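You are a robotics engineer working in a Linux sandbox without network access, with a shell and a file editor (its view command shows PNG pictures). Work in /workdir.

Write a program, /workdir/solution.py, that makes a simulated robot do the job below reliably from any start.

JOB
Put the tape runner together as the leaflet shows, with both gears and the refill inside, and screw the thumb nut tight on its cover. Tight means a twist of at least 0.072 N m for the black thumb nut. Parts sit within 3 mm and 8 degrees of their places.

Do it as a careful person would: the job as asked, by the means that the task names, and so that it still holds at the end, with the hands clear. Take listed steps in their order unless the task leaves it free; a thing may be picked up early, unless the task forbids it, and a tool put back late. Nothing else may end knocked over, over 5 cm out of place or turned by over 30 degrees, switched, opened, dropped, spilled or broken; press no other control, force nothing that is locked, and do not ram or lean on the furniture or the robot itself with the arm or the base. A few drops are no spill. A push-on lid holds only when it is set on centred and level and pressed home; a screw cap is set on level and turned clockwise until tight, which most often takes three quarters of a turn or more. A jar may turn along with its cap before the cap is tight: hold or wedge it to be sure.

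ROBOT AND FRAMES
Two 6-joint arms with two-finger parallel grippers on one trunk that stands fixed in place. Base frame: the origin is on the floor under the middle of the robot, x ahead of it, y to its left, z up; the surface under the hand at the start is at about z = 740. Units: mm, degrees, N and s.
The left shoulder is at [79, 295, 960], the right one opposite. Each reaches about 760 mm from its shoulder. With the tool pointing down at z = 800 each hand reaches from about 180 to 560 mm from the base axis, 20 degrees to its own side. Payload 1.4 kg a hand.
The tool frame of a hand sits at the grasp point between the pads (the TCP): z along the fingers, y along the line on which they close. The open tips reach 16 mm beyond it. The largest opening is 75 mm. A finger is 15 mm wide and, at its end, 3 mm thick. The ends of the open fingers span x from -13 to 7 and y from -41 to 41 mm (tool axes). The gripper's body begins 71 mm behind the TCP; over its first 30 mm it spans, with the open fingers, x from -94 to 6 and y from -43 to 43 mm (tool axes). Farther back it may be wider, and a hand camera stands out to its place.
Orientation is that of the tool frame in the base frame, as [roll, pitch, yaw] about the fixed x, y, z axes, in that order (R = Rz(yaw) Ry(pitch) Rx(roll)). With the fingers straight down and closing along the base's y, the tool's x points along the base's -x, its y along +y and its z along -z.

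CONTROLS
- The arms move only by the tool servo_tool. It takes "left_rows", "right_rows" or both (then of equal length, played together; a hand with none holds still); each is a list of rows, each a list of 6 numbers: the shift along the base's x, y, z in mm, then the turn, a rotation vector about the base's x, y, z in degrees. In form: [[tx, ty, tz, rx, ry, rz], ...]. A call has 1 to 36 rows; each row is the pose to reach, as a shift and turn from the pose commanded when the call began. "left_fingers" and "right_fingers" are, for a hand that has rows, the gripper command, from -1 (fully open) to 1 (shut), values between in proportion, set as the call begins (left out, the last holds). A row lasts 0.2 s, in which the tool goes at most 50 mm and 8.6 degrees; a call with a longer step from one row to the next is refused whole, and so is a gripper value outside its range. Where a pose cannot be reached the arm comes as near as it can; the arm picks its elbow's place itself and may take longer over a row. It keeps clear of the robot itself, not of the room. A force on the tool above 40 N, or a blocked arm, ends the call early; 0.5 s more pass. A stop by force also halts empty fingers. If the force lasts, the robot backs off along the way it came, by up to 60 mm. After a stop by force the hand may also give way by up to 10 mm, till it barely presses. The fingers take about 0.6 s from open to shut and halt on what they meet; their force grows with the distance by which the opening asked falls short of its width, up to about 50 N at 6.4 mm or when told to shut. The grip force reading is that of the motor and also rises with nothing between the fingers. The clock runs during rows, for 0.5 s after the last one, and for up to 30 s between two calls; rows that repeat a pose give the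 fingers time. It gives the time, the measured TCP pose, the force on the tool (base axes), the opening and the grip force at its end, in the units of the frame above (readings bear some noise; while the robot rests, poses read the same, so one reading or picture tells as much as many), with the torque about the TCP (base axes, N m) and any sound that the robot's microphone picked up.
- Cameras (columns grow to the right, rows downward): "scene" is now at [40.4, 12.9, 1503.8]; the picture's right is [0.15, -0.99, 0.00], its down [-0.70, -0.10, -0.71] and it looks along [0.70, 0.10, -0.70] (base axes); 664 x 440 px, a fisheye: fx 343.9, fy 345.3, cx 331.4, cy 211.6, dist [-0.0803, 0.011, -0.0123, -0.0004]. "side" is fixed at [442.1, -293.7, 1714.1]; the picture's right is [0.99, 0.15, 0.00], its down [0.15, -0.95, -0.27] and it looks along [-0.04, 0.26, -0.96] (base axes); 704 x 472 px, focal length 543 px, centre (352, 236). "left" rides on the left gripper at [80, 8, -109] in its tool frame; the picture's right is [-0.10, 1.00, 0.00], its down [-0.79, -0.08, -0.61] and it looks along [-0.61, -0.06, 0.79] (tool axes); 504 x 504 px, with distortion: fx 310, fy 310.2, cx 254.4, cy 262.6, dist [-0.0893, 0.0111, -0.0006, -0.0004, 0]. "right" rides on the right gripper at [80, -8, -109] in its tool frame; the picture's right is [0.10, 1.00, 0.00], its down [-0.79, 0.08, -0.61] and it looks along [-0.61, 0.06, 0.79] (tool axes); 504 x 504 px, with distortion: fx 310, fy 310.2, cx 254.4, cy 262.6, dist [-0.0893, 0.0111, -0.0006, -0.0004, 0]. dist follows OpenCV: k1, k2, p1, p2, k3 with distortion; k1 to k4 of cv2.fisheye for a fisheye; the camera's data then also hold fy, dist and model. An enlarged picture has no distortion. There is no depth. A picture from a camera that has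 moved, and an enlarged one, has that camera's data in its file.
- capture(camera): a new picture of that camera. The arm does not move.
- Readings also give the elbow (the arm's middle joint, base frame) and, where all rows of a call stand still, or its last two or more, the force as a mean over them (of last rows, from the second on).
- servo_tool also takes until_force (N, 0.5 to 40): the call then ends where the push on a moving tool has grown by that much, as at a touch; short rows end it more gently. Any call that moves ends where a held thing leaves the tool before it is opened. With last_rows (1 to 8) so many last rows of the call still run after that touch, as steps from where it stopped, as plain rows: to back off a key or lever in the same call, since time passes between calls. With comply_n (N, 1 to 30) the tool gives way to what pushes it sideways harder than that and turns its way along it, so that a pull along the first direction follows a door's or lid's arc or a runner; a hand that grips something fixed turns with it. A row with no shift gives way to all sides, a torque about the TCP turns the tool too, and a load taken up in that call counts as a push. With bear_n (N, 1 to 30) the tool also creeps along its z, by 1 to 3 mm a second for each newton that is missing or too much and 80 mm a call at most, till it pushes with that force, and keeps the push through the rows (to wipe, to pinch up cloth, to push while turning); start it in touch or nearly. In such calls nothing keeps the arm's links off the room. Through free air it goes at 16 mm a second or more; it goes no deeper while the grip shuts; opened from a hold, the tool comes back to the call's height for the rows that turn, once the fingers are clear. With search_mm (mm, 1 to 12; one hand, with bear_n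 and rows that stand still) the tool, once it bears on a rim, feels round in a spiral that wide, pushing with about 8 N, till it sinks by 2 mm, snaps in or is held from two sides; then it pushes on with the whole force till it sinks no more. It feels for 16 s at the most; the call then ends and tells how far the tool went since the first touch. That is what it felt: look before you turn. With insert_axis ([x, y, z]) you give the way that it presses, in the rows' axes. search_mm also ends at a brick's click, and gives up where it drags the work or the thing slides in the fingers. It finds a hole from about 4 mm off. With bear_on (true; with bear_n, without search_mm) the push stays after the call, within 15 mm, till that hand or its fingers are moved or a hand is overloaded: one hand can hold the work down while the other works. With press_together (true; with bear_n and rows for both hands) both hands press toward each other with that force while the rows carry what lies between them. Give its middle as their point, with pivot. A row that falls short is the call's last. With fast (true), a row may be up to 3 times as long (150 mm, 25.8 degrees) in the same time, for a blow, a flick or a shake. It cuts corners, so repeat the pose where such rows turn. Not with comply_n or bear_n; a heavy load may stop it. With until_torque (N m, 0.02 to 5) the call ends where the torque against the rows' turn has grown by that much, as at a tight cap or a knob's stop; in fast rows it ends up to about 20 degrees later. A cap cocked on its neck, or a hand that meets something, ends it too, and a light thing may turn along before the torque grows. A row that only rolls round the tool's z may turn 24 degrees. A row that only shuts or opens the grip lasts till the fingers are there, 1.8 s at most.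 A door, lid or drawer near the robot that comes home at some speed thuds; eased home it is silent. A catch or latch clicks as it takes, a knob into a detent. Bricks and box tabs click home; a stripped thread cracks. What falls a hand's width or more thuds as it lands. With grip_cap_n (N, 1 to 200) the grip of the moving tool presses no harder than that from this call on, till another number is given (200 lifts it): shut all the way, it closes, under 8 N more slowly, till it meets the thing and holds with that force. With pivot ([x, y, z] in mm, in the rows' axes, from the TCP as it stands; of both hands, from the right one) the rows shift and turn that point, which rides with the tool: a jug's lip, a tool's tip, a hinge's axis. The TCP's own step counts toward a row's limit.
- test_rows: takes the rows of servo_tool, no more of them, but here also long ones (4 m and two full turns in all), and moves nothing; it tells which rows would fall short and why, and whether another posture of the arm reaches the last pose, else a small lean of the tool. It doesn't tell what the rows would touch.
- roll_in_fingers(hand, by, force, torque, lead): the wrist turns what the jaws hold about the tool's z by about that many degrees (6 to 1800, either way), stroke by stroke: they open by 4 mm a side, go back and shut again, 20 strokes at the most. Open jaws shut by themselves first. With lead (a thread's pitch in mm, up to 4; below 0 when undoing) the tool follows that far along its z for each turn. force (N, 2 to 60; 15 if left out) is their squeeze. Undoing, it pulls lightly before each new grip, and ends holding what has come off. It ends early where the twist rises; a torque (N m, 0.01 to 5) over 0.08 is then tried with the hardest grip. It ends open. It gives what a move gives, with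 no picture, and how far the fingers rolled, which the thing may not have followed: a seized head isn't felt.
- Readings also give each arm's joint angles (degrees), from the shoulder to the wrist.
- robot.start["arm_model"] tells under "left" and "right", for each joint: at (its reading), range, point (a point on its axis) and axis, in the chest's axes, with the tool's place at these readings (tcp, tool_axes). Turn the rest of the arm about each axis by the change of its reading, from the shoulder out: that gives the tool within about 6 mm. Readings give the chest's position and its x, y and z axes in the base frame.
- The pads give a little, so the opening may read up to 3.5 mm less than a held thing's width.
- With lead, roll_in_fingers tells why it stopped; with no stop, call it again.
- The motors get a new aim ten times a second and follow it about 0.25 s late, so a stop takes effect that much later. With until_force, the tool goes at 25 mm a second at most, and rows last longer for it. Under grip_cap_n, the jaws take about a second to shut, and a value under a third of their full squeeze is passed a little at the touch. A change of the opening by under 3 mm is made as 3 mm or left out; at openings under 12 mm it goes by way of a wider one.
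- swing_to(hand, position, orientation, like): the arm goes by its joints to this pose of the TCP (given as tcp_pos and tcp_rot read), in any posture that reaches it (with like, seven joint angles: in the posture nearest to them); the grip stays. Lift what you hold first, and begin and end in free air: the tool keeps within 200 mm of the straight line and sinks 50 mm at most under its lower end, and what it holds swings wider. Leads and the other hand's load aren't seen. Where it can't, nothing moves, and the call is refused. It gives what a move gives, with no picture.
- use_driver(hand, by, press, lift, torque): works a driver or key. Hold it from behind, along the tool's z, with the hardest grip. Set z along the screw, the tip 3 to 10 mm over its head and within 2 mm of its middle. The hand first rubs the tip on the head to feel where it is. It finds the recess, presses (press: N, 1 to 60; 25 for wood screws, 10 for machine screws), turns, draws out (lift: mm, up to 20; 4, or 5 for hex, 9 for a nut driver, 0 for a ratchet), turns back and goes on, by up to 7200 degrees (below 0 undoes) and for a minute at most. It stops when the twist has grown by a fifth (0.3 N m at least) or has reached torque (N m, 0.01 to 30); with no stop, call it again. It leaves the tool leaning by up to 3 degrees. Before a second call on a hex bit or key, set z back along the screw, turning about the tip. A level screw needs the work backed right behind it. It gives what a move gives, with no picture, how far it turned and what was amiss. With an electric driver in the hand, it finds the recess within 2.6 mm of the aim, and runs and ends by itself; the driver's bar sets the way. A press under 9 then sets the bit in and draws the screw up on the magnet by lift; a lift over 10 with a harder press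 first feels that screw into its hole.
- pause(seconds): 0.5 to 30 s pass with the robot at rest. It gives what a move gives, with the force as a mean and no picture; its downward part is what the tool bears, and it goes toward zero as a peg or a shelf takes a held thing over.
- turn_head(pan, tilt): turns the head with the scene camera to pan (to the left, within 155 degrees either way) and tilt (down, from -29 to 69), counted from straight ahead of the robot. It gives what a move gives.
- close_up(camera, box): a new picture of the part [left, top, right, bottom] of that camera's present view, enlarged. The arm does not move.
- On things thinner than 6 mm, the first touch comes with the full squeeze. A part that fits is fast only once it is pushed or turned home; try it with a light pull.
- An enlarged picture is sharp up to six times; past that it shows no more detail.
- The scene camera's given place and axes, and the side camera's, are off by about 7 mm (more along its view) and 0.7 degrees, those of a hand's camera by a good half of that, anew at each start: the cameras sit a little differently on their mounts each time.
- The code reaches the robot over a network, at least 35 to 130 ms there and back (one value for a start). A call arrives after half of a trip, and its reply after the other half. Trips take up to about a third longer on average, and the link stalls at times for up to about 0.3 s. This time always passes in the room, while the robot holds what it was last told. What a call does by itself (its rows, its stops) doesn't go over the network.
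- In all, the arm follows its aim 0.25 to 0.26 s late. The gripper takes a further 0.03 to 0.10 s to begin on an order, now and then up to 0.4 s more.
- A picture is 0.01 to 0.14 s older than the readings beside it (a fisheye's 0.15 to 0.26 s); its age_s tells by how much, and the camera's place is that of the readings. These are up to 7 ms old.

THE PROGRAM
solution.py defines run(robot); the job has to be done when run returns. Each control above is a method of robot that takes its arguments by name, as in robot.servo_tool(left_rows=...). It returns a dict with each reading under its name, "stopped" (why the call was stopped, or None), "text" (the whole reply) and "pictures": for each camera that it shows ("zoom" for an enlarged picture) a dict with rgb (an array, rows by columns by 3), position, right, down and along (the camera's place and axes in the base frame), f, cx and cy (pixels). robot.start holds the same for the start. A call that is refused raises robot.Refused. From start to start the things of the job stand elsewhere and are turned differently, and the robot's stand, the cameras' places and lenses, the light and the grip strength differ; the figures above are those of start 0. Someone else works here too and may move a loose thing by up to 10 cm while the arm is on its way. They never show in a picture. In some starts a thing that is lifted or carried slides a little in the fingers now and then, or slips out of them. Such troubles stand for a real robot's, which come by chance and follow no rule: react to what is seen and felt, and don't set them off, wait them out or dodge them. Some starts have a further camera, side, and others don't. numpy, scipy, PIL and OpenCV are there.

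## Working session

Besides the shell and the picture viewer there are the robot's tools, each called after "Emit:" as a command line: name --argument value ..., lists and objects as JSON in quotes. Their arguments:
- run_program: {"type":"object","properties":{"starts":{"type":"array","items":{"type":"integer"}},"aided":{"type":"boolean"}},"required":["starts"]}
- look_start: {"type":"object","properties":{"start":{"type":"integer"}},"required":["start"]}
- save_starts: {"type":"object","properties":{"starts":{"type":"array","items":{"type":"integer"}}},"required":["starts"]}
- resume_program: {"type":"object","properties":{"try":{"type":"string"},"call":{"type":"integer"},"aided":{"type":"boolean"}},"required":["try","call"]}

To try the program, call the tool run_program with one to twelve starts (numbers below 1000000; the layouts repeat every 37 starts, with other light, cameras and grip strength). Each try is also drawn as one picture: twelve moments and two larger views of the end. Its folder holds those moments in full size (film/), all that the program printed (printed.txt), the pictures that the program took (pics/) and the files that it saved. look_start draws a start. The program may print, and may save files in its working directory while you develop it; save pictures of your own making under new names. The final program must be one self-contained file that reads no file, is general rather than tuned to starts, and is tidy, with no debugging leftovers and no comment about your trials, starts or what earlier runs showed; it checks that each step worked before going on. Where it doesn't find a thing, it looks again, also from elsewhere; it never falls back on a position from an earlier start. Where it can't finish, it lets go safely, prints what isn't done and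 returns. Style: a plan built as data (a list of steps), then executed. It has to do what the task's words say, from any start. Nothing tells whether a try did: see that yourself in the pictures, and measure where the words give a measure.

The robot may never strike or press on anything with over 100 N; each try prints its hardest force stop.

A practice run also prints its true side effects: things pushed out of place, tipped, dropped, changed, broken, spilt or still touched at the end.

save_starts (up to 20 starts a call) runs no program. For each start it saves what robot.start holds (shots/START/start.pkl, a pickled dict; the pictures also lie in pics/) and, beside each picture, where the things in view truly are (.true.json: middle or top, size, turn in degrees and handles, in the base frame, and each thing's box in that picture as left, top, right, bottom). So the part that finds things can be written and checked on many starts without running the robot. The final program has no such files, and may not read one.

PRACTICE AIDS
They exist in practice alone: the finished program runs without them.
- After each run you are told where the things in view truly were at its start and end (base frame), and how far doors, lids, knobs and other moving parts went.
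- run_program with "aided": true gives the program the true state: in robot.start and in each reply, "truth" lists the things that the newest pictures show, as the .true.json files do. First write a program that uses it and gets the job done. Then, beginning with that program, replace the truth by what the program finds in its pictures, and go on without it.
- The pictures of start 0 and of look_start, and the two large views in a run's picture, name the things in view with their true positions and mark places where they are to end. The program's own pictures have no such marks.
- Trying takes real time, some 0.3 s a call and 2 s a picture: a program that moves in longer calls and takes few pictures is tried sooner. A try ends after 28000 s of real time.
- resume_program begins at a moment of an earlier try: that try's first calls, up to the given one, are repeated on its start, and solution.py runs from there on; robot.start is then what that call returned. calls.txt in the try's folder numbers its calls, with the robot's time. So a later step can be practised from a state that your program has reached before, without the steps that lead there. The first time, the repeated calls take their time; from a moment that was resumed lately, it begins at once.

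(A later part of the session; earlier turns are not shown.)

```bash
cd /workdir && cat > summ.py <<'E'
import pickle, json, glob, numpy as np
for s in range(37):
    d=pickle.load(open(f'shots/{s}/start.pkl','rb'))
    th={}
    for f in glob.glob(f'shots/{s}/pics/*.true.json'):
        for t in json.load(open(f))['things']: th[t['name']]=t
    print(s, list(d['pictures']), 'L',d['left_tcp_pos'],'R',d['right_tcp_pos'],'chest',d['chest position'],d['head pan, tilt'])
    for n,t in sorted(th.items()):
        print('    %-22s'%n,t['centre'],t['size'],t['yaw'],t['tilt'],t['foot_top_z'], {k:v for k,v in t.items() if k not in('name','centre','size','yaw','tilt','foot_top_z','box')})
E
python3 summ.py
```

```text
0 ['scene', 'right', 'left', 'side'] L [330.9, 218.9, 961.9] R [254.9, -89.7, 1021.0] chest [-0.1, -0.0, 960.0] [8.4, 44.7]
    black thumb nut        [300.0, 65.0, 754.0] [22.0, 22.0, 10.0] -96.0 0 [749.0, 759.0] {}
    grey runner shell      [462.0, 75.0, 762.0] [110.0, 54.0, 27.0] -45.0 0 [749.0, 776.0] {}
    large red gear         [368.0, 25.0, 756.0] [37.0, 37.0, 14.0] -95.0 0 [749.0, 763.0] {}
    runner parts board     [435.0, 53.0, 747.0] [500.0, 260.0, 15.0] -45.0 0 [740.0, 755.0] {}
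    small blue gear        [534.0, -192.0, 756.0] [23.0, 23.0, 14.0] 167.0 0 [749.0, 763.0] {}
    tape refill            [367.0, 210.0, 754.0] [109.0, 38.0, 10.0] -31.0 0 [749.0, 759.0] {}
    tape runner leaflet    [609.0, 308.0, 873.0] [420.0, 193.0, 265.0] -48.0 0 [740.0, 1005.0] {}
    teal runner cover      [621.0, 55.0, 757.0] [110.0, 54.0, 18.0] -71.0 13 [738.0, 777.0] {}
1 ['scene', 'right', 'left', 'side'] L [308.5, 131.8, 962.2] R [313.9, -108.3, 962.0] chest [-0.1, 0.0, 960.0] [22.4, 52.5]
    black thumb nut        [313.0, 59.0, 754.0] [22.0, 22.0, 10.0] -23.0 0 [749.0, 759.0] {}
    foam sticker f         [540.0, -423.0, 754.0] [29.0, 40.0, 7.0] -90.0 0 [751.0, 758.0] {}
    grey runner shell      [430.0, 76.0, 762.0] [110.0, 54.0, 27.0] -90.0 0 [749.0, 776.0] {}
    large red gear         [359.0, 141.0, 756.0] [37.0, 37.0, 14.0] 165.0 0 [749.0, 763.0] {}
    runner parts board     [395.0, 80.0, 747.0] [500.0, 260.0, 15.0] -90.0 0 [740.0, 755.0] {}
    small blue gear        [397.0, -254.0, 747.0] [23.0, 23.0, 14.0] -143.0 0 [740.0, 754.0] {}
    tape refill            [549.0, 152.0, 745.0] [109.0, 38.0, 10.0] -96.0 0 [740.0, 750.0] {}
    tape runner leaflet    [708.0, 76.0, 873.0] [420.0, 193.0, 265.0] -96.0 0 [740.0, 1005.0] {}
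    teal runner cover      [510.0, -111.0, 758.0] [110.0, 54.0, 18.0] -55.0 0 [749.0, 767.0] {}
2 ['scene', 'right', 'left', 'side'] L [259.4, 87.3, 1021.2] R [301.4, -142.0, 998.0] chest [0.2, 0.1, 960.1] [21.5, 68.8]
    black thumb nut        [309.0, 18.0, 754.0] [22.0, 22.0, 10.0] -23.0 0 [749.0, 759.0] {}
    grey runner shell      [430.0, -24.0, 762.0] [110.0, 54.0, 27.0] -90.0 0 [749.0, 776.0] {}
    large red gear         [361.0, -93.0, 756.0] [37.0, 37.0, 14.0] -50.0 0 [749.0, 763.0] {}
    runner parts board     [395.0, -20.0, 747.0] [500.0, 260.0, 15.0] -90.0 0 [740.0, 755.0] {}
    small blue gear        [241.0, -42.0, 747.0] [23.0, 23.0, 14.0] -9.0 0 [740.0, 754.0] {}
    tape refill            [494.0, 204.0, 754.0] [109.0, 38.0, 10.0] 169.0 0 [749.0, 759.0] {}
    teal runner cover      [517.0, -174.0, 758.0] [110.0, 54.0, 18.0] -59.0 0 [749.0, 767.0] {}
3 ['scene', 'right', 'left', 'side'] L [330.8, 214.3, 961.9] R [278.0, -439.7, 959.5] chest [0.1, -0.1, 959.9] [-18.2, 65.6]
    black thumb nut        [427.0, 4.0, 754.0] [22.0, 22.0, 10.0] 170.0 0 [749.0, 759.0] {}
    foam sticker f         [640.0, -473.0, 754.0] [29.0, 40.0, 7.0] -90.0 0 [751.0, 758.0] {}
    foam sticker o         [640.0, -605.0, 754.0] [33.0, 40.0, 7.0] -90.0 0 [751.0, 758.0] {}
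    grey runner shell      [530.0, 26.0, 762.0] [110.0, 54.0, 27.0] -90.0 0 [749.0, 776.0] {}
    large red gear         [411.0, 149.0, 756.0] [37.0, 37.0, 14.0] -66.0 0 [749.0, 763.0] {}
    red foam heart         [637.0, -539.0, 754.0] [44.0, 31.0, 6.0] -90.0 0 [751.0, 758.0] {}
    runner parts board     [495.0, 30.0, 747.0] [500.0, 260.0, 15.0] -90.0 0 [740.0, 755.0] {}
    small blue gear        [369.0, -105.0, 756.0] [23.0, 23.0, 14.0] 102.0 0 [749.0, 763.0] {}
    tape refill            [544.0, 303.0, 752.0] [109.0, 38.0, 10.0] 99.0 7 [740.0, 763.0] {}
    teal runner cover      [637.0, -47.0, 755.0] [110.0, 54.0, 18.0] -97.0 12 [740.0, 770.0] {}
4 ['scene', 'right', 'left', 'side'] L [280.2, 182.2, 1025.4] R [283.7, -427.6, 999.9] chest [-0.1, -0.0, 959.8] [-8.4, 66.7]
    black thumb nut        [538.0, -35.0, 754.0] [22.0, 22.0, 10.0] 10.0 0 [749.0, 759.0] {}
    foam sticker f         [640.0, -423.0, 754.0] [29.0, 40.0, 7.0] -90.0 0 [751.0, 758.0] {}
    grey runner shell      [530.0, 76.0, 762.0] [110.0, 54.0, 27.0] -90.0 0 [749.0, 776.0] {}
    large red gear         [416.0, 164.0, 756.0] [37.0, 37.0, 14.0] -86.0 0 [749.0, 763.0] {}
    red foam heart         [637.0, -489.0, 754.0] [44.0, 31.0, 6.0] -90.0 0 [751.0, 758.0] {}
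    runner parts board     [495.0, 80.0, 747.0] [500.0, 260.0, 15.0] -90.0 0 [740.0, 755.0] {}
    small blue gear        [388.0, 13.0, 756.0] [23.0, 23.0, 14.0] -145.0 0 [749.0, 763.0] {}
    tape refill            [556.0, 297.0, 754.0] [109.0, 38.0, 10.0] 114.0 0 [749.0, 759.0] {}
    teal runner cover      [622.0, -13.0, 758.0] [110.0, 54.0, 18.0] -110.0 0 [749.0, 767.0] {}
5 ['scene', 'right', 'left', 'side'] L [337.9, 206.6, 961.7] R [265.9, -66.6, 1014.6] chest [0.1, -0.0, 960.0] [3.4, 68.8]
    black thumb nut        [367.0, 76.0, 754.0] [22.0, 22.0, 10.0] 41.0 0 [749.0, 759.0] {}
    grey runner shell      [480.0, 26.0, 762.0] [110.0, 54.0, 27.0] -90.0 0 [749.0, 776.0] {}
    large red gear         [399.0, -74.0, 756.0] [37.0, 37.0, 14.0] -154.0 0 [749.0, 763.0] {}
    runner parts board     [445.0, 30.0, 747.0] [500.0, 260.0, 15.0] -90.0 0 [740.0, 755.0] {}
    small blue gear        [309.0, 77.0, 753.0] [23.0, 23.0, 14.0] 49.0 43 [737.0, 769.0] {}
    tape refill            [560.0, 223.0, 754.0] [109.0, 38.0, 10.0] 111.0 0 [749.0, 759.0] {}
    teal runner cover      [586.0, 71.0, 755.0] [110.0, 54.0, 18.0] 87.0 15 [739.0, 772.0] {}
6 ['scene', 'right', 'left', 'side'] L [331.7, 216.2, 995.7] R [268.1, -57.9, 962.6] chest [0.1, 0.1, 960.0] [-6.7, 68.2]
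    black thumb nut        [368.0, 46.0, 754.0] [22.0, 22.0, 10.0] -127.0 0 [749.0, 759.0] {}
    grey runner shell      [430.0, 26.0, 762.0] [110.0, 54.0, 27.0] -90.0 0 [749.0, 776.0] {}
    large red gear         [322.0, 101.0, 756.0] [37.0, 37.0, 14.0] -138.0 0 [749.0, 763.0] {}
    runner parts board     [395.0, 30.0, 747.0] [500.0, 260.0, 15.0] -90.0 0 [740.0, 755.0] {}
    small blue gear        [252.0, 13.0, 751.0] [23.0, 23.0, 14.0] -95.0 24 [740.0, 762.0] {}
    tape refill            [456.0, 157.0, 754.0] [109.0, 38.0, 10.0] -120.0 0 [749.0, 759.0] {}
    teal runner cover      [528.0, -100.0, 757.0] [110.0, 54.0, 18.0] 110.0 14 [738.0, 777.0] {}
7 ['scene', 'right', 'left', 'side'] L [327.9, 220.6, 996.9] R [320.3, -93.9, 962.2] chest [0.2, -0.0, 959.7] [17.9, 51.1]
    black thumb nut        [394.0, 110.0, 754.0] [22.0, 22.0, 10.0] 87.0 0 [749.0, 759.0] {}
    grey runner shell      [480.0, 76.0, 762.0] [110.0, 54.0, 27.0] -90.0 0 [749.0, 776.0] {}
    large red gear         [407.0, 15.0, 756.0] [37.0, 37.0, 14.0] 177.0 0 [749.0, 763.0] {}
    runner parts board     [445.0, 80.0, 747.0] [500.0, 260.0, 15.0] -90.0 0 [740.0, 755.0] {}
    small blue gear        [318.0, -60.0, 756.0] [23.0, 23.0, 14.0] -4.0 0 [749.0, 763.0] {}
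    tape refill            [564.0, 206.0, 754.0] [109.0, 38.0, 10.0] 130.0 0 [749.0, 759.0] {}
    teal runner cover      [588.0, 44.0, 755.0] [110.0, 54.0, 18.0] -92.0 13 [740.0, 770.0] {}
8 ['scene', 'right', 'left', 'side'] L [342.9, 199.4, 961.6] R [270.4, -43.4, 981.9] chest [-0.1, 0.1, 960.0] [-2.8, 62.5]
    black thumb nut        [306.0, 131.0, 754.0] [22.0, 22.0, 10.0] 25.0 0 [749.0, 759.0] {}
    grey runner shell      [380.0, 76.0, 762.0] [110.0, 54.0, 27.0] -90.0 0 [749.0, 776.0] {}
    large red gear         [260.0, -14.0, 756.0] [37.0, 37.0, 14.0] 30.0 0 [749.0, 763.0] {}
    runner parts board     [345.0, 80.0, 747.0] [500.0, 260.0, 15.0] -90.0 0 [740.0, 755.0] {}
    small blue gear        [229.0, -134.0, 756.0] [23.0, 23.0, 14.0] -73.0 0 [749.0, 763.0] {}
    tape refill            [437.0, 314.0, 754.0] [109.0, 38.0, 10.0] -15.0 0 [749.0, 759.0] {}
    tape runner leaflet    [656.0, 148.0, 873.0] [420.0, 193.0, 265.0] -90.0 0 [740.0, 1005.0] {}
    teal runner cover      [459.0, -43.0, 758.0] [110.0, 54.0, 18.0] -4.0 0 [749.0, 767.0] {}
9 ['scene', 'right', 'left', 'side'] L [265.5, 62.7, 993.2] R [315.4, -238.6, 1023.1] chest [-0.1, -0.1, 960.0] [-5.6, 68.8]
    black thumb nut        [347.0, -144.0, 754.0] [22.0, 22.0, 10.0] -109.0 0 [749.0, 759.0] {}
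    grey runner shell      [430.0, -74.0, 762.0] [110.0, 54.0, 27.0] -90.0 0 [749.0, 776.0] {}
    large red gear         [297.0, -158.0, 756.0] [37.0, 37.0, 14.0] 176.0 0 [749.0, 763.0] {}
    runner parts board     [395.0, -70.0, 747.0] [500.0, 260.0, 15.0] -90.0 0 [740.0, 755.0] {}
    small blue gear        [256.0, -74.0, 752.0] [23.0, 23.0, 14.0] -66.0 32 [738.0, 766.0] {}
    tape refill            [501.0, 165.0, 754.0] [109.0, 38.0, 10.0] 172.0 0 [749.0, 759.0] {}
    tape runner leaflet    [688.0, 44.0, 873.0] [420.0, 193.0, 265.0] -91.0 0 [740.0, 1005.0] {}
    teal runner cover      [455.0, -287.0, 758.0] [110.0, 54.0, 18.0] -176.0 0 [749.0, 767.0] {}
10 ['scene', 'right', 'left', 'side'] L [256.1, 468.6, 1001.4] R [267.1, -454.8, 960.9] chest [0.1, -0.0, 960.0] [22.1, 68.8]
    black thumb nut        [446.0, 87.0, 754.0] [22.0, 22.0, 10.0] -106.0 0 [749.0, 759.0] {}
    foam sticker f         [640.0, -473.0, 754.0] [29.0, 40.0, 7.0] -90.0 0 [751.0, 758.0] {}
    large red gear         [521.0, -74.0, 756.0] [37.0, 37.0, 14.0] 56.0 0 [749.0, 763.0] {}
    red foam heart         [637.0, -539.0, 754.0] [44.0, 31.0, 6.0] -90.0 0 [751.0, 758.0] {}
    small blue gear        [370.0, 2.0, 756.0] [23.0, 23.0, 14.0] -156.0 0 [749.0, 763.0] {}
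    tape refill            [538.0, 234.0, 754.0] [109.0, 38.0, 10.0] -156.0 0 [749.0, 759.0] {}
    teal runner cover      [630.0, -180.0, 755.0] [110.0, 54.0, 18.0] 74.0 12 [740.0, 770.0] {}
11 ['scene', 'right', 'left', 'side'] L [299.3, 256.2, 962.6] R [296.8, -403.7, 958.3] chest [-0.2, 0.0, 959.9] [43.7, 68.8]
    black thumb nut        [392.0, 42.0, 754.0] [22.0, 22.0, 10.0] -105.0 0 [749.0, 759.0] {}
    foam sticker c         [618.0, -439.0, 754.0] [33.0, 40.0, 7.0] -90.0 0 [751.0, 758.0] {}
    foam sticker f         [540.0, -373.0, 754.0] [29.0, 40.0, 7.0] -90.0 0 [751.0, 758.0] {}
    foam sticker n         [618.0, -505.0, 754.0] [33.0, 40.0, 7.0] -90.0 0 [751.0, 758.0] {}
    foam sticker o         [540.0, -505.0, 754.0] [33.0, 40.0, 7.0] -90.0 0 [751.0, 758.0] {}
    foam sticker p         [618.0, -373.0, 754.0] [31.0, 40.0, 7.0] -90.0 0 [751.0, 758.0] {}
    foam sticker r         [696.0, -373.0, 754.0] [33.0, 40.0, 7.0] -90.0 0 [751.0, 758.0] {}
    grey runner shell      [430.0, 126.0, 762.0] [110.0, 54.0, 27.0] -90.0 0 [749.0, 776.0] {}
    large red gear         [365.0, 195.0, 756.0] [37.0, 37.0, 14.0] 32.0 0 [749.0, 763.0] {}
    red foam heart         [537.0, -439.0, 754.0] [44.0, 31.0, 6.0] -90.0 0 [751.0, 758.0] {}
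    runner parts board     [395.0, 130.0, 747.0] [500.0, 260.0, 15.0] -90.0 0 [740.0, 755.0] {}
    small blue gear        [266.0, 131.0, 756.0] [23.0, 23.0, 14.0] -122.0 0 [749.0, 763.0] {}
    tape refill            [497.0, 262.0, 754.0] [109.0, 38.0, 10.0] 127.0 0 [749.0, 759.0] {}
    teal runner cover      [489.0, -59.0, 758.0] [110.0, 54.0, 18.0] 160.0 0 [749.0, 767.0] {}
12 ['scene', 'right', 'left', 'side'] L [319.6, 102.3, 962.2] R [314.3, -238.9, 962.5] chest [0.1, 0.0, 960.1] [-34.1, 68.8]
    black thumb nut        [446.0, -120.0, 754.0] [22.0, 22.0, 10.0] -70.0 0 [749.0, 759.0] {}
    foam sticker f         [590.0, -523.0, 754.0] [29.0, 40.0, 7.0] -90.0 0 [751.0, 758.0] {}
    grey runner shell      [480.0, -24.0, 762.0] [110.0, 54.0, 27.0] -90.0 0 [749.0, 776.0] {}
    large red gear         [412.0, -50.0, 756.0] [37.0, 37.0, 14.0] 179.0 0 [749.0, 763.0] {}
    runner parts board     [445.0, -20.0, 747.0] [500.0, 260.0, 15.0] -90.0 0 [740.0, 755.0] {}
    small blue gear        [452.0, -300.0, 747.0] [23.0, 23.0, 14.0] 23.0 0 [740.0, 754.0] {}
    tape refill            [499.0, 215.0, 754.0] [109.0, 38.0, 10.0] -151.0 0 [749.0, 759.0] {}
    tape runner leaflet    [733.0, 91.0, 873.0] [420.0, 193.0, 265.0] -95.0 0 [740.0, 1005.0] {}
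    teal runner cover      [557.0, -253.0, 758.0] [110.0, 54.0, 18.0] -74.0 0 [749.0, 767.0] {}
13 ['scene', 'right', 'left', 'side'] L [290.4, 165.2, 1018.0] R [283.8, -425.3, 959.9] chest [0.0, 0.1, 959.8] [5.9, 54.7]
    black thumb nut        [407.0, 77.0, 754.0] [22.0, 22.0, 10.0] 130.0 0 [749.0, 759.0] {}
    foam sticker f         [640.0, -373.0, 754.0] [29.0, 40.0, 7.0] -90.0 0 [751.0, 758.0] {}
    foam sticker o         [640.0, -505.0, 754.0] [33.0, 40.0, 7.0] -90.0 0 [751.0, 758.0] {}
    grey runner shell      [530.0, 126.0, 762.0] [110.0, 54.0, 27.0] -90.0 0 [749.0, 776.0] {}
    large red gear         [460.0, 75.0, 756.0] [37.0, 37.0, 14.0] -2.0 0 [749.0, 763.0] {}
    red foam heart         [637.0, -439.0, 754.0] [44.0, 31.0, 6.0] -90.0 0 [751.0, 758.0] {}
    runner parts board     [495.0, 130.0, 747.0] [500.0, 260.0, 15.0] -90.0 0 [740.0, 755.0] {}
    small blue gear        [396.0, -1.0, 756.0] [23.0, 23.0, 14.0] -24.0 0 [749.0, 763.0] {}
    tape refill            [608.0, 359.0, 754.0] [109.0, 38.0, 10.0] 109.0 0 [749.0, 759.0] {}
    teal runner cover      [596.0, -103.0, 758.0] [110.0, 54.0, 18.0] -14.0 0 [749.0, 767.0] {}
14 ['scene', 'right', 'left', 'side'] L [334.3, 213.0, 983.3] R [271.6, -37.4, 982.4] chest [-0.1, -0.0, 959.9] [31.9, 56.2]
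    black thumb nut        [473.0, 59.0, 754.0] [22.0, 22.0, 10.0] 134.0 0 [749.0, 759.0] {}
    grey runner shell      [530.0, 76.0, 762.0] [110.0, 54.0, 27.0] -90.0 0 [749.0, 776.0] {}
    large red gear         [415.0, 186.0, 756.0] [37.0, 37.0, 14.0] 29.0 0 [749.0, 763.0] {}
    runner parts board     [495.0, 80.0, 747.0] [500.0, 260.0, 15.0] -90.0 0 [740.0, 755.0] {}
    small blue gear        [354.0, -44.0, 747.0] [23.0, 23.0, 14.0] 34.0 0 [740.0, 754.0] {}
    tape refill            [553.0, 356.0, 749.0] [109.0, 38.0, 10.0] 158.0 20 [735.0, 764.0] {}
    teal runner cover      [583.0, -47.0, 758.0] [110.0, 54.0, 18.0] 21.0 0 [749.0, 767.0] {}
15 ['scene', 'right', 'left', 'side'] L [266.9, 53.4, 1004.2] R [278.9, -183.8, 1014.3] chest [-0.1, 0.0, 960.1] [-11.0, 68.8]
    black thumb nut        [462.0, -31.0, 754.0] [22.0, 22.0, 10.0] 63.0 0 [749.0, 759.0] {}
    grey runner shell      [530.0, -24.0, 762.0] [110.0, 54.0, 27.0] -90.0 0 [749.0, 776.0] {}
    large red gear         [410.0, 95.0, 756.0] [37.0, 37.0, 14.0] -123.0 0 [749.0, 763.0] {}
    runner parts board     [495.0, -20.0, 747.0] [500.0, 260.0, 15.0] -90.0 0 [740.0, 755.0] {}
    small blue gear        [390.0, -288.0, 747.0] [23.0, 23.0, 14.0] -12.0 0 [740.0, 754.0] {}
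    tape refill            [621.0, 132.0, 754.0] [109.0, 38.0, 10.0] 92.0 0 [749.0, 759.0] {}
    teal runner cover      [572.0, -240.0, 758.0] [110.0, 54.0, 18.0] 34.0 0 [749.0, 767.0] {}
16 ['scene', 'right', 'left', 'side'] L [340.8, 198.6, 962.5] R [322.4, -87.5, 962.3] chest [0.0, -0.1, 960.2] [43.6, 68.8]
    black thumb nut        [263.0, 130.0, 754.0] [22.0, 22.0, 10.0] -49.0 0 [749.0, 759.0] {}
    foam sticker f         [490.0, -423.0, 754.0] [29.0, 40.0, 7.0] -90.0 0 [751.0, 758.0] {}
    grey runner shell      [380.0, 76.0, 762.0] [110.0, 54.0, 27.0] -90.0 0 [749.0, 776.0] {}
< truncated lines 155-202 >
    foam sticker n         [668.0, -505.0, 754.0] [33.0, 40.0, 7.0] -90.0 0 [751.0, 758.0] {}
    foam sticker o         [590.0, -505.0, 754.0] [33.0, 40.0, 7.0] -90.0 0 [751.0, 758.0] {}
    foam sticker p         [668.0, -373.0, 754.0] [31.0, 40.0, 7.0] -90.0 0 [751.0, 758.0] {}
    grey runner shell      [480.0, 126.0, 762.0] [110.0, 54.0, 27.0] -90.0 0 [749.0, 776.0] {}
    large red gear         [428.0, 226.0, 756.0] [37.0, 37.0, 14.0] 106.0 0 [749.0, 763.0] {}
    red foam heart         [587.0, -439.0, 754.0] [44.0, 31.0, 6.0] -90.0 0 [751.0, 758.0] {}
    runner parts board     [445.0, 130.0, 747.0] [500.0, 260.0, 15.0] -90.0 0 [740.0, 755.0] {}
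    small blue gear        [440.0, -97.0, 756.0] [23.0, 23.0, 14.0] 148.0 0 [749.0, 763.0] {}
    tape refill            [558.0, 268.0, 754.0] [109.0, 38.0, 10.0] -101.0 0 [749.0, 759.0] {}
    tape runner leaflet    [749.0, 135.0, 873.0] [420.0, 193.0, 265.0] -83.0 0 [740.0, 1005.0] {}
    teal runner cover      [552.0, -96.0, 758.0] [110.0, 54.0, 18.0] -44.0 0 [749.0, 767.0] {}
22 ['scene', 'right', 'left', 'side'] L [275.8, 444.2, 1019.8] R [305.7, -133.7, 962.6] chest [0.1, 0.1, 960.0] [-24.0, 37.6]
    black thumb nut        [371.0, -118.0, 754.0] [22.0, 22.0, 10.0] 103.0 0 [749.0, 759.0] {}
    grey runner shell      [480.0, -74.0, 762.0] [110.0, 54.0, 27.0] -90.0 0 [749.0, 776.0] {}
    large red gear         [405.0, -48.0, 756.0] [37.0, 37.0, 14.0] 73.0 0 [749.0, 763.0] {}
    runner parts board     [445.0, -70.0, 747.0] [500.0, 260.0, 15.0] -90.0 0 [740.0, 755.0] {}
    small blue gear        [427.0, -302.0, 756.0] [23.0, 23.0, 14.0] -147.0 0 [749.0, 763.0] {}
    tape refill            [501.0, 200.0, 748.0] [109.0, 38.0, 10.0] 177.0 15 [736.0, 761.0] {}
    teal runner cover      [551.0, 83.0, 758.0] [110.0, 54.0, 18.0] 139.0 0 [749.0, 767.0] {}
23 ['scene', 'right', 'left', 'side'] L [282.7, 177.8, 995.2] R [286.3, -429.4, 984.7] chest [0.1, 0.1, 960.2] [-15.0, 68.8]
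    black thumb nut        [424.0, 176.0, 754.0] [22.0, 22.0, 10.0] 62.0 0 [749.0, 759.0] {}
    foam sticker c         [668.0, -439.0, 754.0] [33.0, 40.0, 7.0] -90.0 0 [751.0, 758.0] {}
    foam sticker f         [590.0, -373.0, 754.0] [29.0, 40.0, 7.0] -90.0 0 [751.0, 758.0] {}
    foam sticker o         [590.0, -505.0, 754.0] [33.0, 40.0, 7.0] -90.0 0 [751.0, 758.0] {}
    grey runner shell      [480.0, 126.0, 762.0] [110.0, 54.0, 27.0] -90.0 0 [749.0, 776.0] {}
    large red gear         [368.0, 162.0, 756.0] [37.0, 37.0, 14.0] 42.0 0 [749.0, 763.0] {}
    red foam heart         [587.0, -439.0, 754.0] [44.0, 31.0, 6.0] -90.0 0 [751.0, 758.0] {}
    runner parts board     [445.0, 130.0, 747.0] [500.0, 260.0, 15.0] -90.0 0 [740.0, 755.0] {}
    small blue gear        [449.0, -176.0, 747.0] [23.0, 23.0, 14.0] -8.0 0 [740.0, 754.0] {}
    tape refill            [517.0, 279.0, 754.0] [109.0, 38.0, 10.0] 90.0 0 [749.0, 759.0] {}
    teal runner cover      [554.0, -120.0, 758.0] [110.0, 54.0, 18.0] -52.0 0 [749.0, 767.0] {}
24 ['scene', 'right', 'left', 'side'] L [286.1, 171.7, 1021.9] R [260.7, -79.7, 985.5] chest [0.1, 0.2, 959.9] [-12.8, 42.8]
    black thumb nut        [434.0, 19.0, 754.0] [22.0, 22.0, 10.0] 117.0 0 [749.0, 759.0] {}
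    grey runner shell      [530.0, -24.0, 762.0] [110.0, 54.0, 27.0] -90.0 0 [749.0, 776.0] {}
    large red gear         [534.0, 88.0, 756.0] [37.0, 37.0, 14.0] 145.0 0 [749.0, 763.0] {}
    runner parts board     [495.0, -20.0, 747.0] [500.0, 260.0, 15.0] -90.0 0 [740.0, 755.0] {}
    small blue gear        [327.0, -82.0, 747.0] [23.0, 23.0, 14.0] -9.0 0 [740.0, 754.0] {}
    tape refill            [559.0, 248.0, 752.0] [109.0, 38.0, 10.0] 133.0 9 [739.0, 765.0] {}
    teal runner cover      [602.0, -71.0, 758.0] [110.0, 54.0, 18.0] 91.0 0 [749.0, 767.0] {}
25 ['scene', 'right', 'left', 'side'] L [299.0, 145.9, 990.0] R [301.1, -142.5, 1023.5] chest [-0.0, -0.0, 960.2] [20.6, 67.7]
    black thumb nut        [407.0, 134.0, 754.0] [22.0, 22.0, 10.0] -178.0 0 [749.0, 759.0] {}
    grey runner shell      [530.0, 26.0, 762.0] [110.0, 54.0, 27.0] -90.0 0 [749.0, 776.0] {}
    large red gear         [429.0, -19.0, 756.0] [37.0, 37.0, 14.0] 34.0 0 [749.0, 763.0] {}
    runner parts board     [495.0, 30.0, 747.0] [500.0, 260.0, 15.0] -90.0 0 [740.0, 755.0] {}
    small blue gear        [358.0, -148.0, 752.0] [23.0, 23.0, 14.0] 125.0 36 [737.0, 767.0] {}
    tape refill            [636.0, 194.0, 750.0] [109.0, 38.0, 10.0] 87.0 24 [734.0, 766.0] {}
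    teal runner cover      [589.0, -180.0, 758.0] [110.0, 54.0, 18.0] 83.0 0 [749.0, 767.0] {}
26 ['scene', 'right', 'left', 'side'] L [299.0, 260.5, 962.2] R [270.9, -43.8, 961.9] chest [0.1, 0.1, 960.0] [44.1, 42.6]
    black thumb nut        [462.0, 114.0, 754.0] [22.0, 22.0, 10.0] -157.0 0 [749.0, 759.0] {}
    grey runner shell      [530.0, 126.0, 762.0] [110.0, 54.0, 27.0] -90.0 0 [749.0, 776.0] {}
    large red gear         [454.0, 184.0, 756.0] [37.0, 37.0, 14.0] -42.0 0 [749.0, 763.0] {}
    runner parts board     [495.0, 130.0, 747.0] [500.0, 260.0, 15.0] -90.0 0 [740.0, 755.0] {}
    small blue gear        [359.0, 139.0, 753.0] [23.0, 23.0, 14.0] -100.0 48 [738.0, 768.0] {}
    tape refill            [617.0, 253.0, 754.0] [109.0, 38.0, 10.0] -5.0 0 [749.0, 759.0] {}
    teal runner cover      [560.0, -2.0, 758.0] [110.0, 54.0, 18.0] 0.0 0 [749.0, 767.0] {}
27 ['scene', 'right', 'left', 'side'] L [313.5, 113.6, 962.8] R [296.1, -153.9, 983.0] chest [0.1, -0.2, 959.9] [-17.9, 56.9]
    black thumb nut        [360.0, 7.0, 754.0] [22.0, 22.0, 10.0] -178.0 0 [749.0, 759.0] {}
    grey runner shell      [480.0, 76.0, 762.0] [110.0, 54.0, 27.0] -90.0 0 [749.0, 776.0] {}
    large red gear         [473.0, -22.0, 756.0] [37.0, 37.0, 14.0] 57.0 0 [749.0, 763.0] {}
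    runner parts board     [445.0, 80.0, 747.0] [500.0, 260.0, 15.0] -90.0 0 [740.0, 755.0] {}
    small blue gear        [384.0, -146.0, 756.0] [23.0, 23.0, 14.0] -176.0 0 [749.0, 763.0] {}
    tape refill            [562.0, 96.0, 754.0] [109.0, 38.0, 10.0] -73.0 0 [749.0, 759.0] {}
    tape runner leaflet    [743.0, 134.0, 873.0] [420.0, 193.0, 265.0] -90.0 0 [740.0, 1005.0] {}
    teal runner cover      [545.0, -146.0, 758.0] [110.0, 54.0, 18.0] 19.0 0 [749.0, 767.0] {}
28 ['scene', 'right', 'left', 'side'] L [321.5, 88.7, 962.8] R [329.7, -217.2, 962.1] chest [0.0, -0.1, 960.0] [-20.6, 62.7]
    black thumb nut        [371.0, 13.0, 754.0] [22.0, 22.0, 10.0] 152.0 0 [749.0, 759.0] {}
    foam sticker f         [540.0, -523.0, 754.0] [29.0, 40.0, 7.0] -90.0 0 [751.0, 758.0] {}
    grey runner shell      [430.0, -24.0, 762.0] [110.0, 54.0, 27.0] -90.0 0 [749.0, 776.0] {}
    large red gear         [322.0, -50.0, 756.0] [37.0, 37.0, 14.0] -24.0 0 [749.0, 763.0] {}
    runner parts board     [395.0, -20.0, 747.0] [500.0, 260.0, 15.0] -90.0 0 [740.0, 755.0] {}
    small blue gear        [383.0, -260.0, 756.0] [23.0, 23.0, 14.0] 94.0 0 [749.0, 763.0] {}
    tape refill            [471.0, 161.0, 754.0] [109.0, 38.0, 10.0] -59.0 0 [749.0, 759.0] {}
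    tape runner leaflet    [673.0, -22.0, 873.0] [420.0, 193.0, 265.0] -90.0 0 [740.0, 1005.0] {}
    teal runner cover      [450.0, -228.0, 758.0] [110.0, 54.0, 18.0] 80.0 0 [749.0, 767.0] {}
29 ['scene', 'right', 'left', 'side'] L [314.8, 111.2, 962.9] R [303.3, -140.1, 962.5] chest [0.0, 0.0, 959.9] [4.5, 68.8]
    black thumb nut        [348.0, -14.0, 754.0] [22.0, 22.0, 10.0] 126.0 0 [749.0, 759.0] {}
    grey runner shell      [430.0, -24.0, 762.0] [110.0, 54.0, 27.0] -90.0 0 [749.0, 776.0] {}
    large red gear         [387.0, 69.0, 756.0] [37.0, 37.0, 14.0] -114.0 0 [749.0, 763.0] {}
    runner parts board     [395.0, -20.0, 747.0] [500.0, 260.0, 15.0] -90.0 0 [740.0, 755.0] {}
    small blue gear        [375.0, -332.0, 747.0] [23.0, 23.0, 14.0] 89.0 0 [740.0, 754.0] {}
    tape refill            [537.0, 268.0, 745.0] [109.0, 38.0, 10.0] -83.0 0 [740.0, 750.0] {}
    tape runner leaflet    [683.0, -44.0, 873.0] [420.0, 193.0, 265.0] -94.0 0 [740.0, 1005.0] {}
    teal runner cover      [467.0, -226.0, 758.0] [110.0, 54.0, 18.0] -73.0 0 [749.0, 767.0] {}
30 ['scene', 'right', 'left', 'side'] L [272.3, -1.4, 963.9] R [292.7, -268.7, 1017.8] chest [-0.1, 0.0, 959.9] [3.3, 62.7]
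    black thumb nut        [359.0, -27.0, 754.0] [22.0, 22.0, 10.0] 98.0 0 [749.0, 759.0] {}
    grey runner shell      [430.0, -74.0, 762.0] [110.0, 54.0, 27.0] -90.0 0 [749.0, 776.0] {}
    large red gear         [305.0, -44.0, 756.0] [37.0, 37.0, 14.0] -30.0 0 [749.0, 763.0] {}
    runner parts board     [395.0, -70.0, 747.0] [500.0, 260.0, 15.0] -90.0 0 [740.0, 755.0] {}
    small blue gear        [364.0, -293.0, 756.0] [23.0, 23.0, 14.0] 8.0 0 [749.0, 763.0] {}
    tape refill            [557.0, -62.0, 745.0] [109.0, 38.0, 10.0] -91.0 0 [740.0, 750.0] {}
    tape runner leaflet    [702.0, -41.0, 873.0] [420.0, 193.0, 265.0] -86.0 0 [740.0, 1005.0] {}
    teal runner cover      [455.0, -312.0, 758.0] [110.0, 54.0, 18.0] -117.0 0 [749.0, 767.0] {}
31 ['scene', 'right', 'left', 'side'] L [304.8, 136.1, 962.7] R [274.2, -448.6, 960.3] chest [0.0, -0.1, 959.9] [-13.4, 68.8]
    black thumb nut        [356.0, 26.0, 754.0] [22.0, 22.0, 10.0] 84.0 0 [749.0, 759.0] {}
    foam sticker c         [618.0, -539.0, 754.0] [33.0, 40.0, 7.0] -90.0 0 [751.0, 758.0] {}
    foam sticker f         [540.0, -473.0, 754.0] [29.0, 40.0, 7.0] -90.0 0 [751.0, 758.0] {}
    foam sticker n         [618.0, -605.0, 754.0] [33.0, 40.0, 7.0] -90.0 0 [751.0, 758.0] {}
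    foam sticker o         [540.0, -605.0, 754.0] [33.0, 40.0, 7.0] -90.0 0 [751.0, 758.0] {}
    foam sticker p         [618.0, -473.0, 754.0] [31.0, 40.0, 7.0] -90.0 0 [751.0, 758.0] {}
    grey runner shell      [430.0, 26.0, 762.0] [110.0, 54.0, 27.0] -90.0 0 [749.0, 776.0] {}
    large red gear         [418.0, -86.0, 756.0] [37.0, 37.0, 14.0] 173.0 0 [749.0, 763.0] {}
    red foam heart         [537.0, -539.0, 754.0] [44.0, 31.0, 6.0] -90.0 0 [751.0, 758.0] {}
    runner parts board     [395.0, 30.0, 747.0] [500.0, 260.0, 15.0] -90.0 0 [740.0, 755.0] {}
    small blue gear        [226.0, 47.0, 747.0] [23.0, 23.0, 14.0] -179.0 0 [740.0, 754.0] {}
    tape refill            [457.0, 260.0, 754.0] [109.0, 38.0, 10.0] -95.0 0 [749.0, 759.0] {}
    teal runner cover      [513.0, -99.0, 758.0] [110.0, 54.0, 18.0] 88.0 0 [749.0, 767.0] {}
32 ['scene', 'right', 'left', 'side'] L [331.6, 217.9, 994.8] R [269.5, -52.2, 1003.4] chest [-0.1, -0.0, 960.2] [30.9, 55.3]
    black thumb nut        [512.0, 166.0, 754.0] [22.0, 22.0, 10.0] 79.0 0 [749.0, 759.0] {}
    grey runner shell      [530.0, 76.0, 762.0] [110.0, 54.0, 27.0] -90.0 0 [749.0, 776.0] {}
    large red gear         [402.0, 133.0, 756.0] [37.0, 37.0, 14.0] 149.0 0 [749.0, 763.0] {}
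    runner parts board     [495.0, 80.0, 747.0] [500.0, 260.0, 15.0] -90.0 0 [740.0, 755.0] {}
    small blue gear        [340.0, 93.0, 747.0] [23.0, 23.0, 14.0] -48.0 0 [740.0, 754.0] {}
    tape refill            [592.0, 274.0, 754.0] [109.0, 38.0, 10.0] -107.0 0 [749.0, 759.0] {}
    teal runner cover      [588.0, -125.0, 758.0] [110.0, 54.0, 18.0] 123.0 0 [749.0, 767.0] {}
33 ['scene', 'right', 'left', 'side'] L [313.8, 238.6, 961.9] R [292.5, -415.0, 959.5] chest [-0.1, -0.1, 960.1] [18.7, 65.9]
    black thumb nut        [417.0, 125.0, 754.0] [22.0, 22.0, 10.0] -84.0 0 [749.0, 759.0] {}
    foam sticker c         [668.0, -439.0, 754.0] [33.0, 40.0, 7.0] -90.0 0 [751.0, 758.0] {}
    foam sticker f         [590.0, -373.0, 754.0] [29.0, 40.0, 7.0] -90.0 0 [751.0, 758.0] {}
    foam sticker n         [668.0, -505.0, 754.0] [33.0, 40.0, 7.0] -90.0 0 [751.0, 758.0] {}
    foam sticker o         [590.0, -505.0, 754.0] [33.0, 40.0, 7.0] -90.0 0 [751.0, 758.0] {}
    foam sticker p         [668.0, -373.0, 754.0] [31.0, 40.0, 7.0] -90.0 0 [751.0, 758.0] {}
    grey runner shell      [480.0, 126.0, 762.0] [110.0, 54.0, 27.0] -90.0 0 [749.0, 776.0] {}
    large red gear         [351.0, 231.0, 756.0] [37.0, 37.0, 14.0] 116.0 0 [749.0, 763.0] {}
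    red foam heart         [587.0, -439.0, 754.0] [44.0, 31.0, 6.0] -90.0 0 [751.0, 758.0] {}
    runner parts board     [445.0, 130.0, 747.0] [500.0, 260.0, 15.0] -90.0 0 [740.0, 755.0] {}
    small blue gear        [373.0, -19.0, 756.0] [23.0, 23.0, 14.0] 14.0 0 [749.0, 763.0] {}
    tape refill            [553.0, 151.0, 754.0] [109.0, 38.0, 10.0] -99.0 0 [749.0, 759.0] {}
    teal runner cover      [537.0, -3.0, 758.0] [110.0, 54.0, 18.0] 139.0 0 [749.0, 767.0] {}
34 ['scene', 'right', 'left', 'side'] L [296.2, 151.3, 962.2] R [270.1, -56.9, 962.4] chest [-0.0, -0.1, 960.2] [34.9, 62.4]
    black thumb nut        [375.0, 143.0, 754.0] [22.0, 22.0, 10.0] -123.0 0 [749.0, 759.0] {}
    grey runner shell      [480.0, 76.0, 762.0] [110.0, 54.0, 27.0] -90.0 0 [749.0, 776.0] {}
    large red gear         [468.0, -21.0, 756.0] [37.0, 37.0, 14.0] 175.0 0 [749.0, 763.0] {}
    runner parts board     [445.0, 80.0, 747.0] [500.0, 260.0, 15.0] -90.0 0 [740.0, 755.0] {}
    small blue gear        [320.0, -187.0, 747.0] [23.0, 23.0, 14.0] 165.0 0 [740.0, 754.0] {}
    tape refill            [519.0, 331.0, 754.0] [109.0, 38.0, 10.0] 152.0 0 [749.0, 759.0] {}
    teal runner cover      [584.0, 64.0, 756.0] [110.0, 54.0, 18.0] 77.0 18 [735.0, 776.0] {}
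35 ['scene', 'right', 'left', 'side'] L [310.1, 127.8, 1002.6] R [294.0, -157.8, 988.5] chest [0.0, 0.1, 960.0] [-26.3, 44.4]
    black thumb nut        [325.0, -34.0, 754.0] [22.0, 22.0, 10.0] -147.0 0 [749.0, 759.0] {}
    grey runner shell      [430.0, 26.0, 762.0] [110.0, 54.0, 27.0] -90.0 0 [749.0, 776.0] {}
    large red gear         [353.0, 16.0, 756.0] [37.0, 37.0, 14.0] -178.0 0 [749.0, 763.0] {}
    runner parts board     [395.0, 30.0, 747.0] [500.0, 260.0, 15.0] -90.0 0 [740.0, 755.0] {}
    small blue gear        [375.0, -266.0, 747.0] [23.0, 23.0, 14.0] 28.0 0 [740.0, 754.0] {}
    tape refill            [502.0, 243.0, 754.0] [109.0, 38.0, 10.0] -172.0 0 [749.0, 759.0] {}
    tape runner leaflet    [685.0, 32.0, 873.0] [420.0, 193.0, 265.0] -94.0 0 [740.0, 1005.0] {}
    teal runner cover      [508.0, -131.0, 758.0] [110.0, 54.0, 18.0] 118.0 0 [749.0, 767.0] {}
36 ['scene', 'right', 'left', 'side'] L [281.0, 183.1, 1007.8] R [324.0, -84.5, 961.9] chest [-0.1, 0.1, 960.0] [6.0, 59.8]
    black thumb nut        [491.0, 28.0, 754.0] [22.0, 22.0, 10.0] -19.0 0 [749.0, 759.0] {}
    grey runner shell      [530.0, 126.0, 762.0] [110.0, 54.0, 27.0] -90.0 0 [749.0, 776.0] {}
    large red gear         [416.0, 231.0, 756.0] [37.0, 37.0, 14.0] -135.0 0 [749.0, 763.0] {}
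    runner parts board     [495.0, 130.0, 747.0] [500.0, 260.0, 15.0] -90.0 0 [740.0, 755.0] {}
    small blue gear        [376.0, -113.0, 756.0] [23.0, 23.0, 14.0] 15.0 0 [749.0, 763.0] {}
    tape refill            [600.0, 367.0, 754.0] [109.0, 38.0, 10.0] 63.0 0 [749.0, 759.0] {}
    teal runner cover      [609.0, -97.0, 758.0] [110.0, 54.0, 18.0] 159.0 0 [749.0, 767.0] {}
```

```bash
cd /workdir && mkdir -p v && cat > sheet.py <<'E'
import sys, pickle, numpy as np
from PIL import Image
cam=sys.argv[1]; ss=[int(a) for a in sys.argv[3:]]
ims=[Image.fromarray(pickle.load(open(f'shots/{s}/start.pkl','rb'))['pictures'][cam]['rgb']) for s in ss]
w,h=ims[0].size; n=3
S=Image.new('RGB',(w*n,h*((len(ims)+n-1)//n)))
for i,im in enumerate(ims): S.paste(im,(w*(i%n),h*(i//n)))
S.save(sys.argv[2])
E
python3 sheet.py scene v/a.png 1 2 3 5 8 10 14 25 26; python3 sheet.py side v/b.png 1 2 3 5 8 10 14 25 26
python3 - <<'E'
import pickle, json, glob, numpy as np
names=['grey runner shell','large red gear','small blue gear','tape refill','teal runner cover','black thumb nut']
for s in range(37):
    th={}
    for f in glob.glob(f'/workdir/shots/{s}/pics/*.true.json'):
        for t in json.load(open(f))['things']: th[t['name']]=t
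    print('%2d'%s,' | '.join(('%4d %4d %3d y%4d t%2d'%(*th[n]['centre'],th[n]['yaw'],th[n]['tilt']) if n in th else '-') for n in names))
E
```

```text
 0  462   75 762 y -45 t 0 |  368   25 756 y -95 t 0 |  534 -192 756 y 167 t 0 |  367  210 754 y -31 t 0 |  621   55 757 y -71 t13 |  300   65 754 y -96 t 0
 1  430   76 762 y -90 t 0 |  359  141 756 y 165 t 0 |  397 -254 747 y-143 t 0 |  549  152 745 y -96 t 0 |  510 -111 758 y -55 t 0 |  313   59 754 y -23 t 0
 2  430  -24 762 y -90 t 0 |  361  -93 756 y -50 t 0 |  241  -42 747 y  -9 t 0 |  494  204 754 y 169 t 0 |  517 -174 758 y -59 t 0 |  309   18 754 y -23 t 0
 3  530   26 762 y -90 t 0 |  411  149 756 y -66 t 0 |  369 -105 756 y 102 t 0 |  544  303 752 y  99 t 7 |  637  -47 755 y -97 t12 |  427    4 754 y 170 t 0
 4  530   76 762 y -90 t 0 |  416  164 756 y -86 t 0 |  388   13 756 y-145 t 0 |  556  297 754 y 114 t 0 |  622  -13 758 y-110 t 0 |  538  -35 754 y  10 t 0
 5  480   26 762 y -90 t 0 |  399  -74 756 y-154 t 0 |  309   77 753 y  49 t43 |  560  223 754 y 111 t 0 |  586   71 755 y  87 t15 |  367   76 754 y  41 t 0
 6  430   26 762 y -90 t 0 |  322  101 756 y-138 t 0 |  252   13 751 y -95 t24 |  456  157 754 y-120 t 0 |  528 -100 757 y 110 t14 |  368   46 754 y-127 t 0
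 7  480   76 762 y -90 t 0 |  407   15 756 y 177 t 0 |  318  -60 756 y  -4 t 0 |  564  206 754 y 130 t 0 |  588   44 755 y -92 t13 |  394  110 754 y  87 t 0
 8  380   76 762 y -90 t 0 |  260  -14 756 y  30 t 0 |  229 -134 756 y -73 t 0 |  437  314 754 y -15 t 0 |  459  -43 758 y  -4 t 0 |  306  131 754 y  25 t 0
 9  430  -74 762 y -90 t 0 |  297 -158 756 y 176 t 0 |  256  -74 752 y -66 t32 |  501  165 754 y 172 t 0 |  455 -287 758 y-176 t 0 |  347 -144 754 y-109 t 0
10 - |  521  -74 756 y  56 t 0 |  370    2 756 y-156 t 0 |  538  234 754 y-156 t 0 |  630 -180 755 y  74 t12 |  446   87 754 y-106 t 0
11  430  126 762 y -90 t 0 |  365  195 756 y  32 t 0 |  266  131 756 y-122 t 0 |  497  262 754 y 127 t 0 |  489  -59 758 y 160 t 0 |  392   42 754 y-105 t 0
12  480  -24 762 y -90 t 0 |  412  -50 756 y 179 t 0 |  452 -300 747 y  23 t 0 |  499  215 754 y-151 t 0 |  557 -253 758 y -74 t 0 |  446 -120 754 y -70 t 0
13  530  126 762 y -90 t 0 |  460   75 756 y  -2 t 0 |  396   -1 756 y -24 t 0 |  608  359 754 y 109 t 0 |  596 -103 758 y -14 t 0 |  407   77 754 y 130 t 0
14  530   76 762 y -90 t 0 |  415  186 756 y  29 t 0 |  354  -44 747 y  34 t 0 |  553  356 749 y 158 t20 |  583  -47 758 y  21 t 0 |  473   59 754 y 134 t 0
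15  530  -24 762 y -90 t 0 |  410   95 756 y-123 t 0 |  390 -288 747 y -12 t 0 |  621  132 754 y  92 t 0 |  572 -240 758 y  34 t 0 |  462  -31 754 y  63 t 0
16  380   76 762 y -90 t 0 |  306   28 756 y -20 t 0 |  223 -104 756 y  63 t 0 |  394  209 754 y 153 t 0 |  457  -55 758 y  98 t 0 |  263  130 754 y -49 t 0
17  480   26 762 y -90 t 0 |  386   13 756 y 162 t 0 |  494  178 756 y 144 t 0 |  496  297 751 y 156 t12 |  524 -222 758 y 151 t13 |  477  -83 754 y 143 t 0
18  530   76 762 y -90 t 0 |  409  130 756 y-167 t 0 |  428  -72 756 y -54 t 0 |  654  296 745 y  92 t 0 |  637  -42 755 y  96 t13 |  443   43 754 y 152 t 0
19  530  -24 762 y -90 t 0 |  447    2 756 y 179 t 0 |  427 -277 752 y  27 t36 |  575  196 754 y  53 t 0 |  624  -95 756 y -88 t21 |  425   64 754 y 129 t 0
20  430  -24 762 y -90 t 0 |  353    4 756 y -58 t 0 |  273    1 756 y -30 t 0 |  499  220 754 y -16 t 0 |  530 -212 757 y  69 t17 |  310  -80 754 y -18 t 0
21  480  126 762 y -90 t 0 |  428  226 756 y 106 t 0 |  440  -97 756 y 148 t 0 |  558  268 754 y-101 t 0 |  552  -96 758 y -44 t 0 |  419   62 754 y-169 t 0
22  480  -74 762 y -90 t 0 |  405  -48 756 y  73 t 0 |  427 -302 756 y-147 t 0 |  501  200 748 y 177 t15 |  551   83 758 y 139 t 0 |  371 -118 754 y 103 t 0
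23  480  126 762 y -90 t 0 |  368  162 756 y  42 t 0 |  449 -176 747 y  -8 t 0 |  517  279 754 y  90 t 0 |  554 -120 758 y -52 t 0 |  424  176 754 y  62 t 0
24  530  -24 762 y -90 t 0 |  534   88 756 y 145 t 0 |  327  -82 747 y  -9 t 0 |  559  248 752 y 133 t 9 |  602  -71 758 y  91 t 0 |  434   19 754 y 117 t 0
25  530   26 762 y -90 t 0 |  429  -19 756 y  34 t 0 |  358 -148 752 y 125 t36 |  636  194 750 y  87 t24 |  589 -180 758 y  83 t 0 |  407  134 754 y-178 t 0
26  530  126 762 y -90 t 0 |  454  184 756 y -42 t 0 |  359  139 753 y-100 t48 |  617  253 754 y  -5 t 0 |  560   -2 758 y   0 t 0 |  462  114 754 y-157 t 0
27  480   76 762 y -90 t 0 |  473  -22 756 y  57 t 0 |  384 -146 756 y-176 t 0 |  562   96 754 y -73 t 0 |  545 -146 758 y  19 t 0 |  360    7 754 y-178 t 0
28  430  -24 762 y -90 t 0 |  322  -50 756 y -24 t 0 |  383 -260 756 y  94 t 0 |  471  161 754 y -59 t 0 |  450 -228 758 y  80 t 0 |  371   13 754 y 152 t 0
29  430  -24 762 y -90 t 0 |  387   69 756 y-114 t 0 |  375 -332 747 y  89 t 0 |  537  268 745 y -83 t 0 |  467 -226 758 y -73 t 0 |  348  -14 754 y 126 t 0
30  430  -74 762 y -90 t 0 |  305  -44 756 y -30 t 0 |  364 -293 756 y   8 t 0 |  557  -62 745 y -91 t 0 |  455 -312 758 y-117 t 0 |  359  -27 754 y  98 t 0
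31  430   26 762 y -90 t 0 |  418  -86 756 y 173 t 0 |  226   47 747 y-179 t 0 |  457  260 754 y -95 t 0 |  513  -99 758 y  88 t 0 |  356   26 754 y  84 t 0
32  530   76 762 y -90 t 0 |  402  133 756 y 149 t 0 |  340   93 747 y -48 t 0 |  592  274 754 y-107 t 0 |  588 -125 758 y 123 t 0 |  512  166 754 y  79 t 0
33  480  126 762 y -90 t 0 |  351  231 756 y 116 t 0 |  373  -19 756 y  14 t 0 |  553  151 754 y -99 t 0 |  537   -3 758 y 139 t 0 |  417  125 754 y -84 t 0
34  480   76 762 y -90 t 0 |  468  -21 756 y 175 t 0 |  320 -187 747 y 165 t 0 |  519  331 754 y 152 t 0 |  584   64 756 y  77 t18 |  375  143 754 y-123 t 0
35  430   26 762 y -90 t 0 |  353   16 756 y-178 t 0 |  375 -266 747 y  28 t 0 |  502  243 754 y-172 t 0 |  508 -131 758 y 118 t 0 |  325  -34 754 y-147 t 0
36  530  126 762 y -90 t 0 |  416  231 756 y-135 t 0 |  376 -113 756 y  15 t 0 |  600  367 754 y  63 t 0 |  609  -97 758 y 159 t 0 |  491   28 754 y -19 t 0
```

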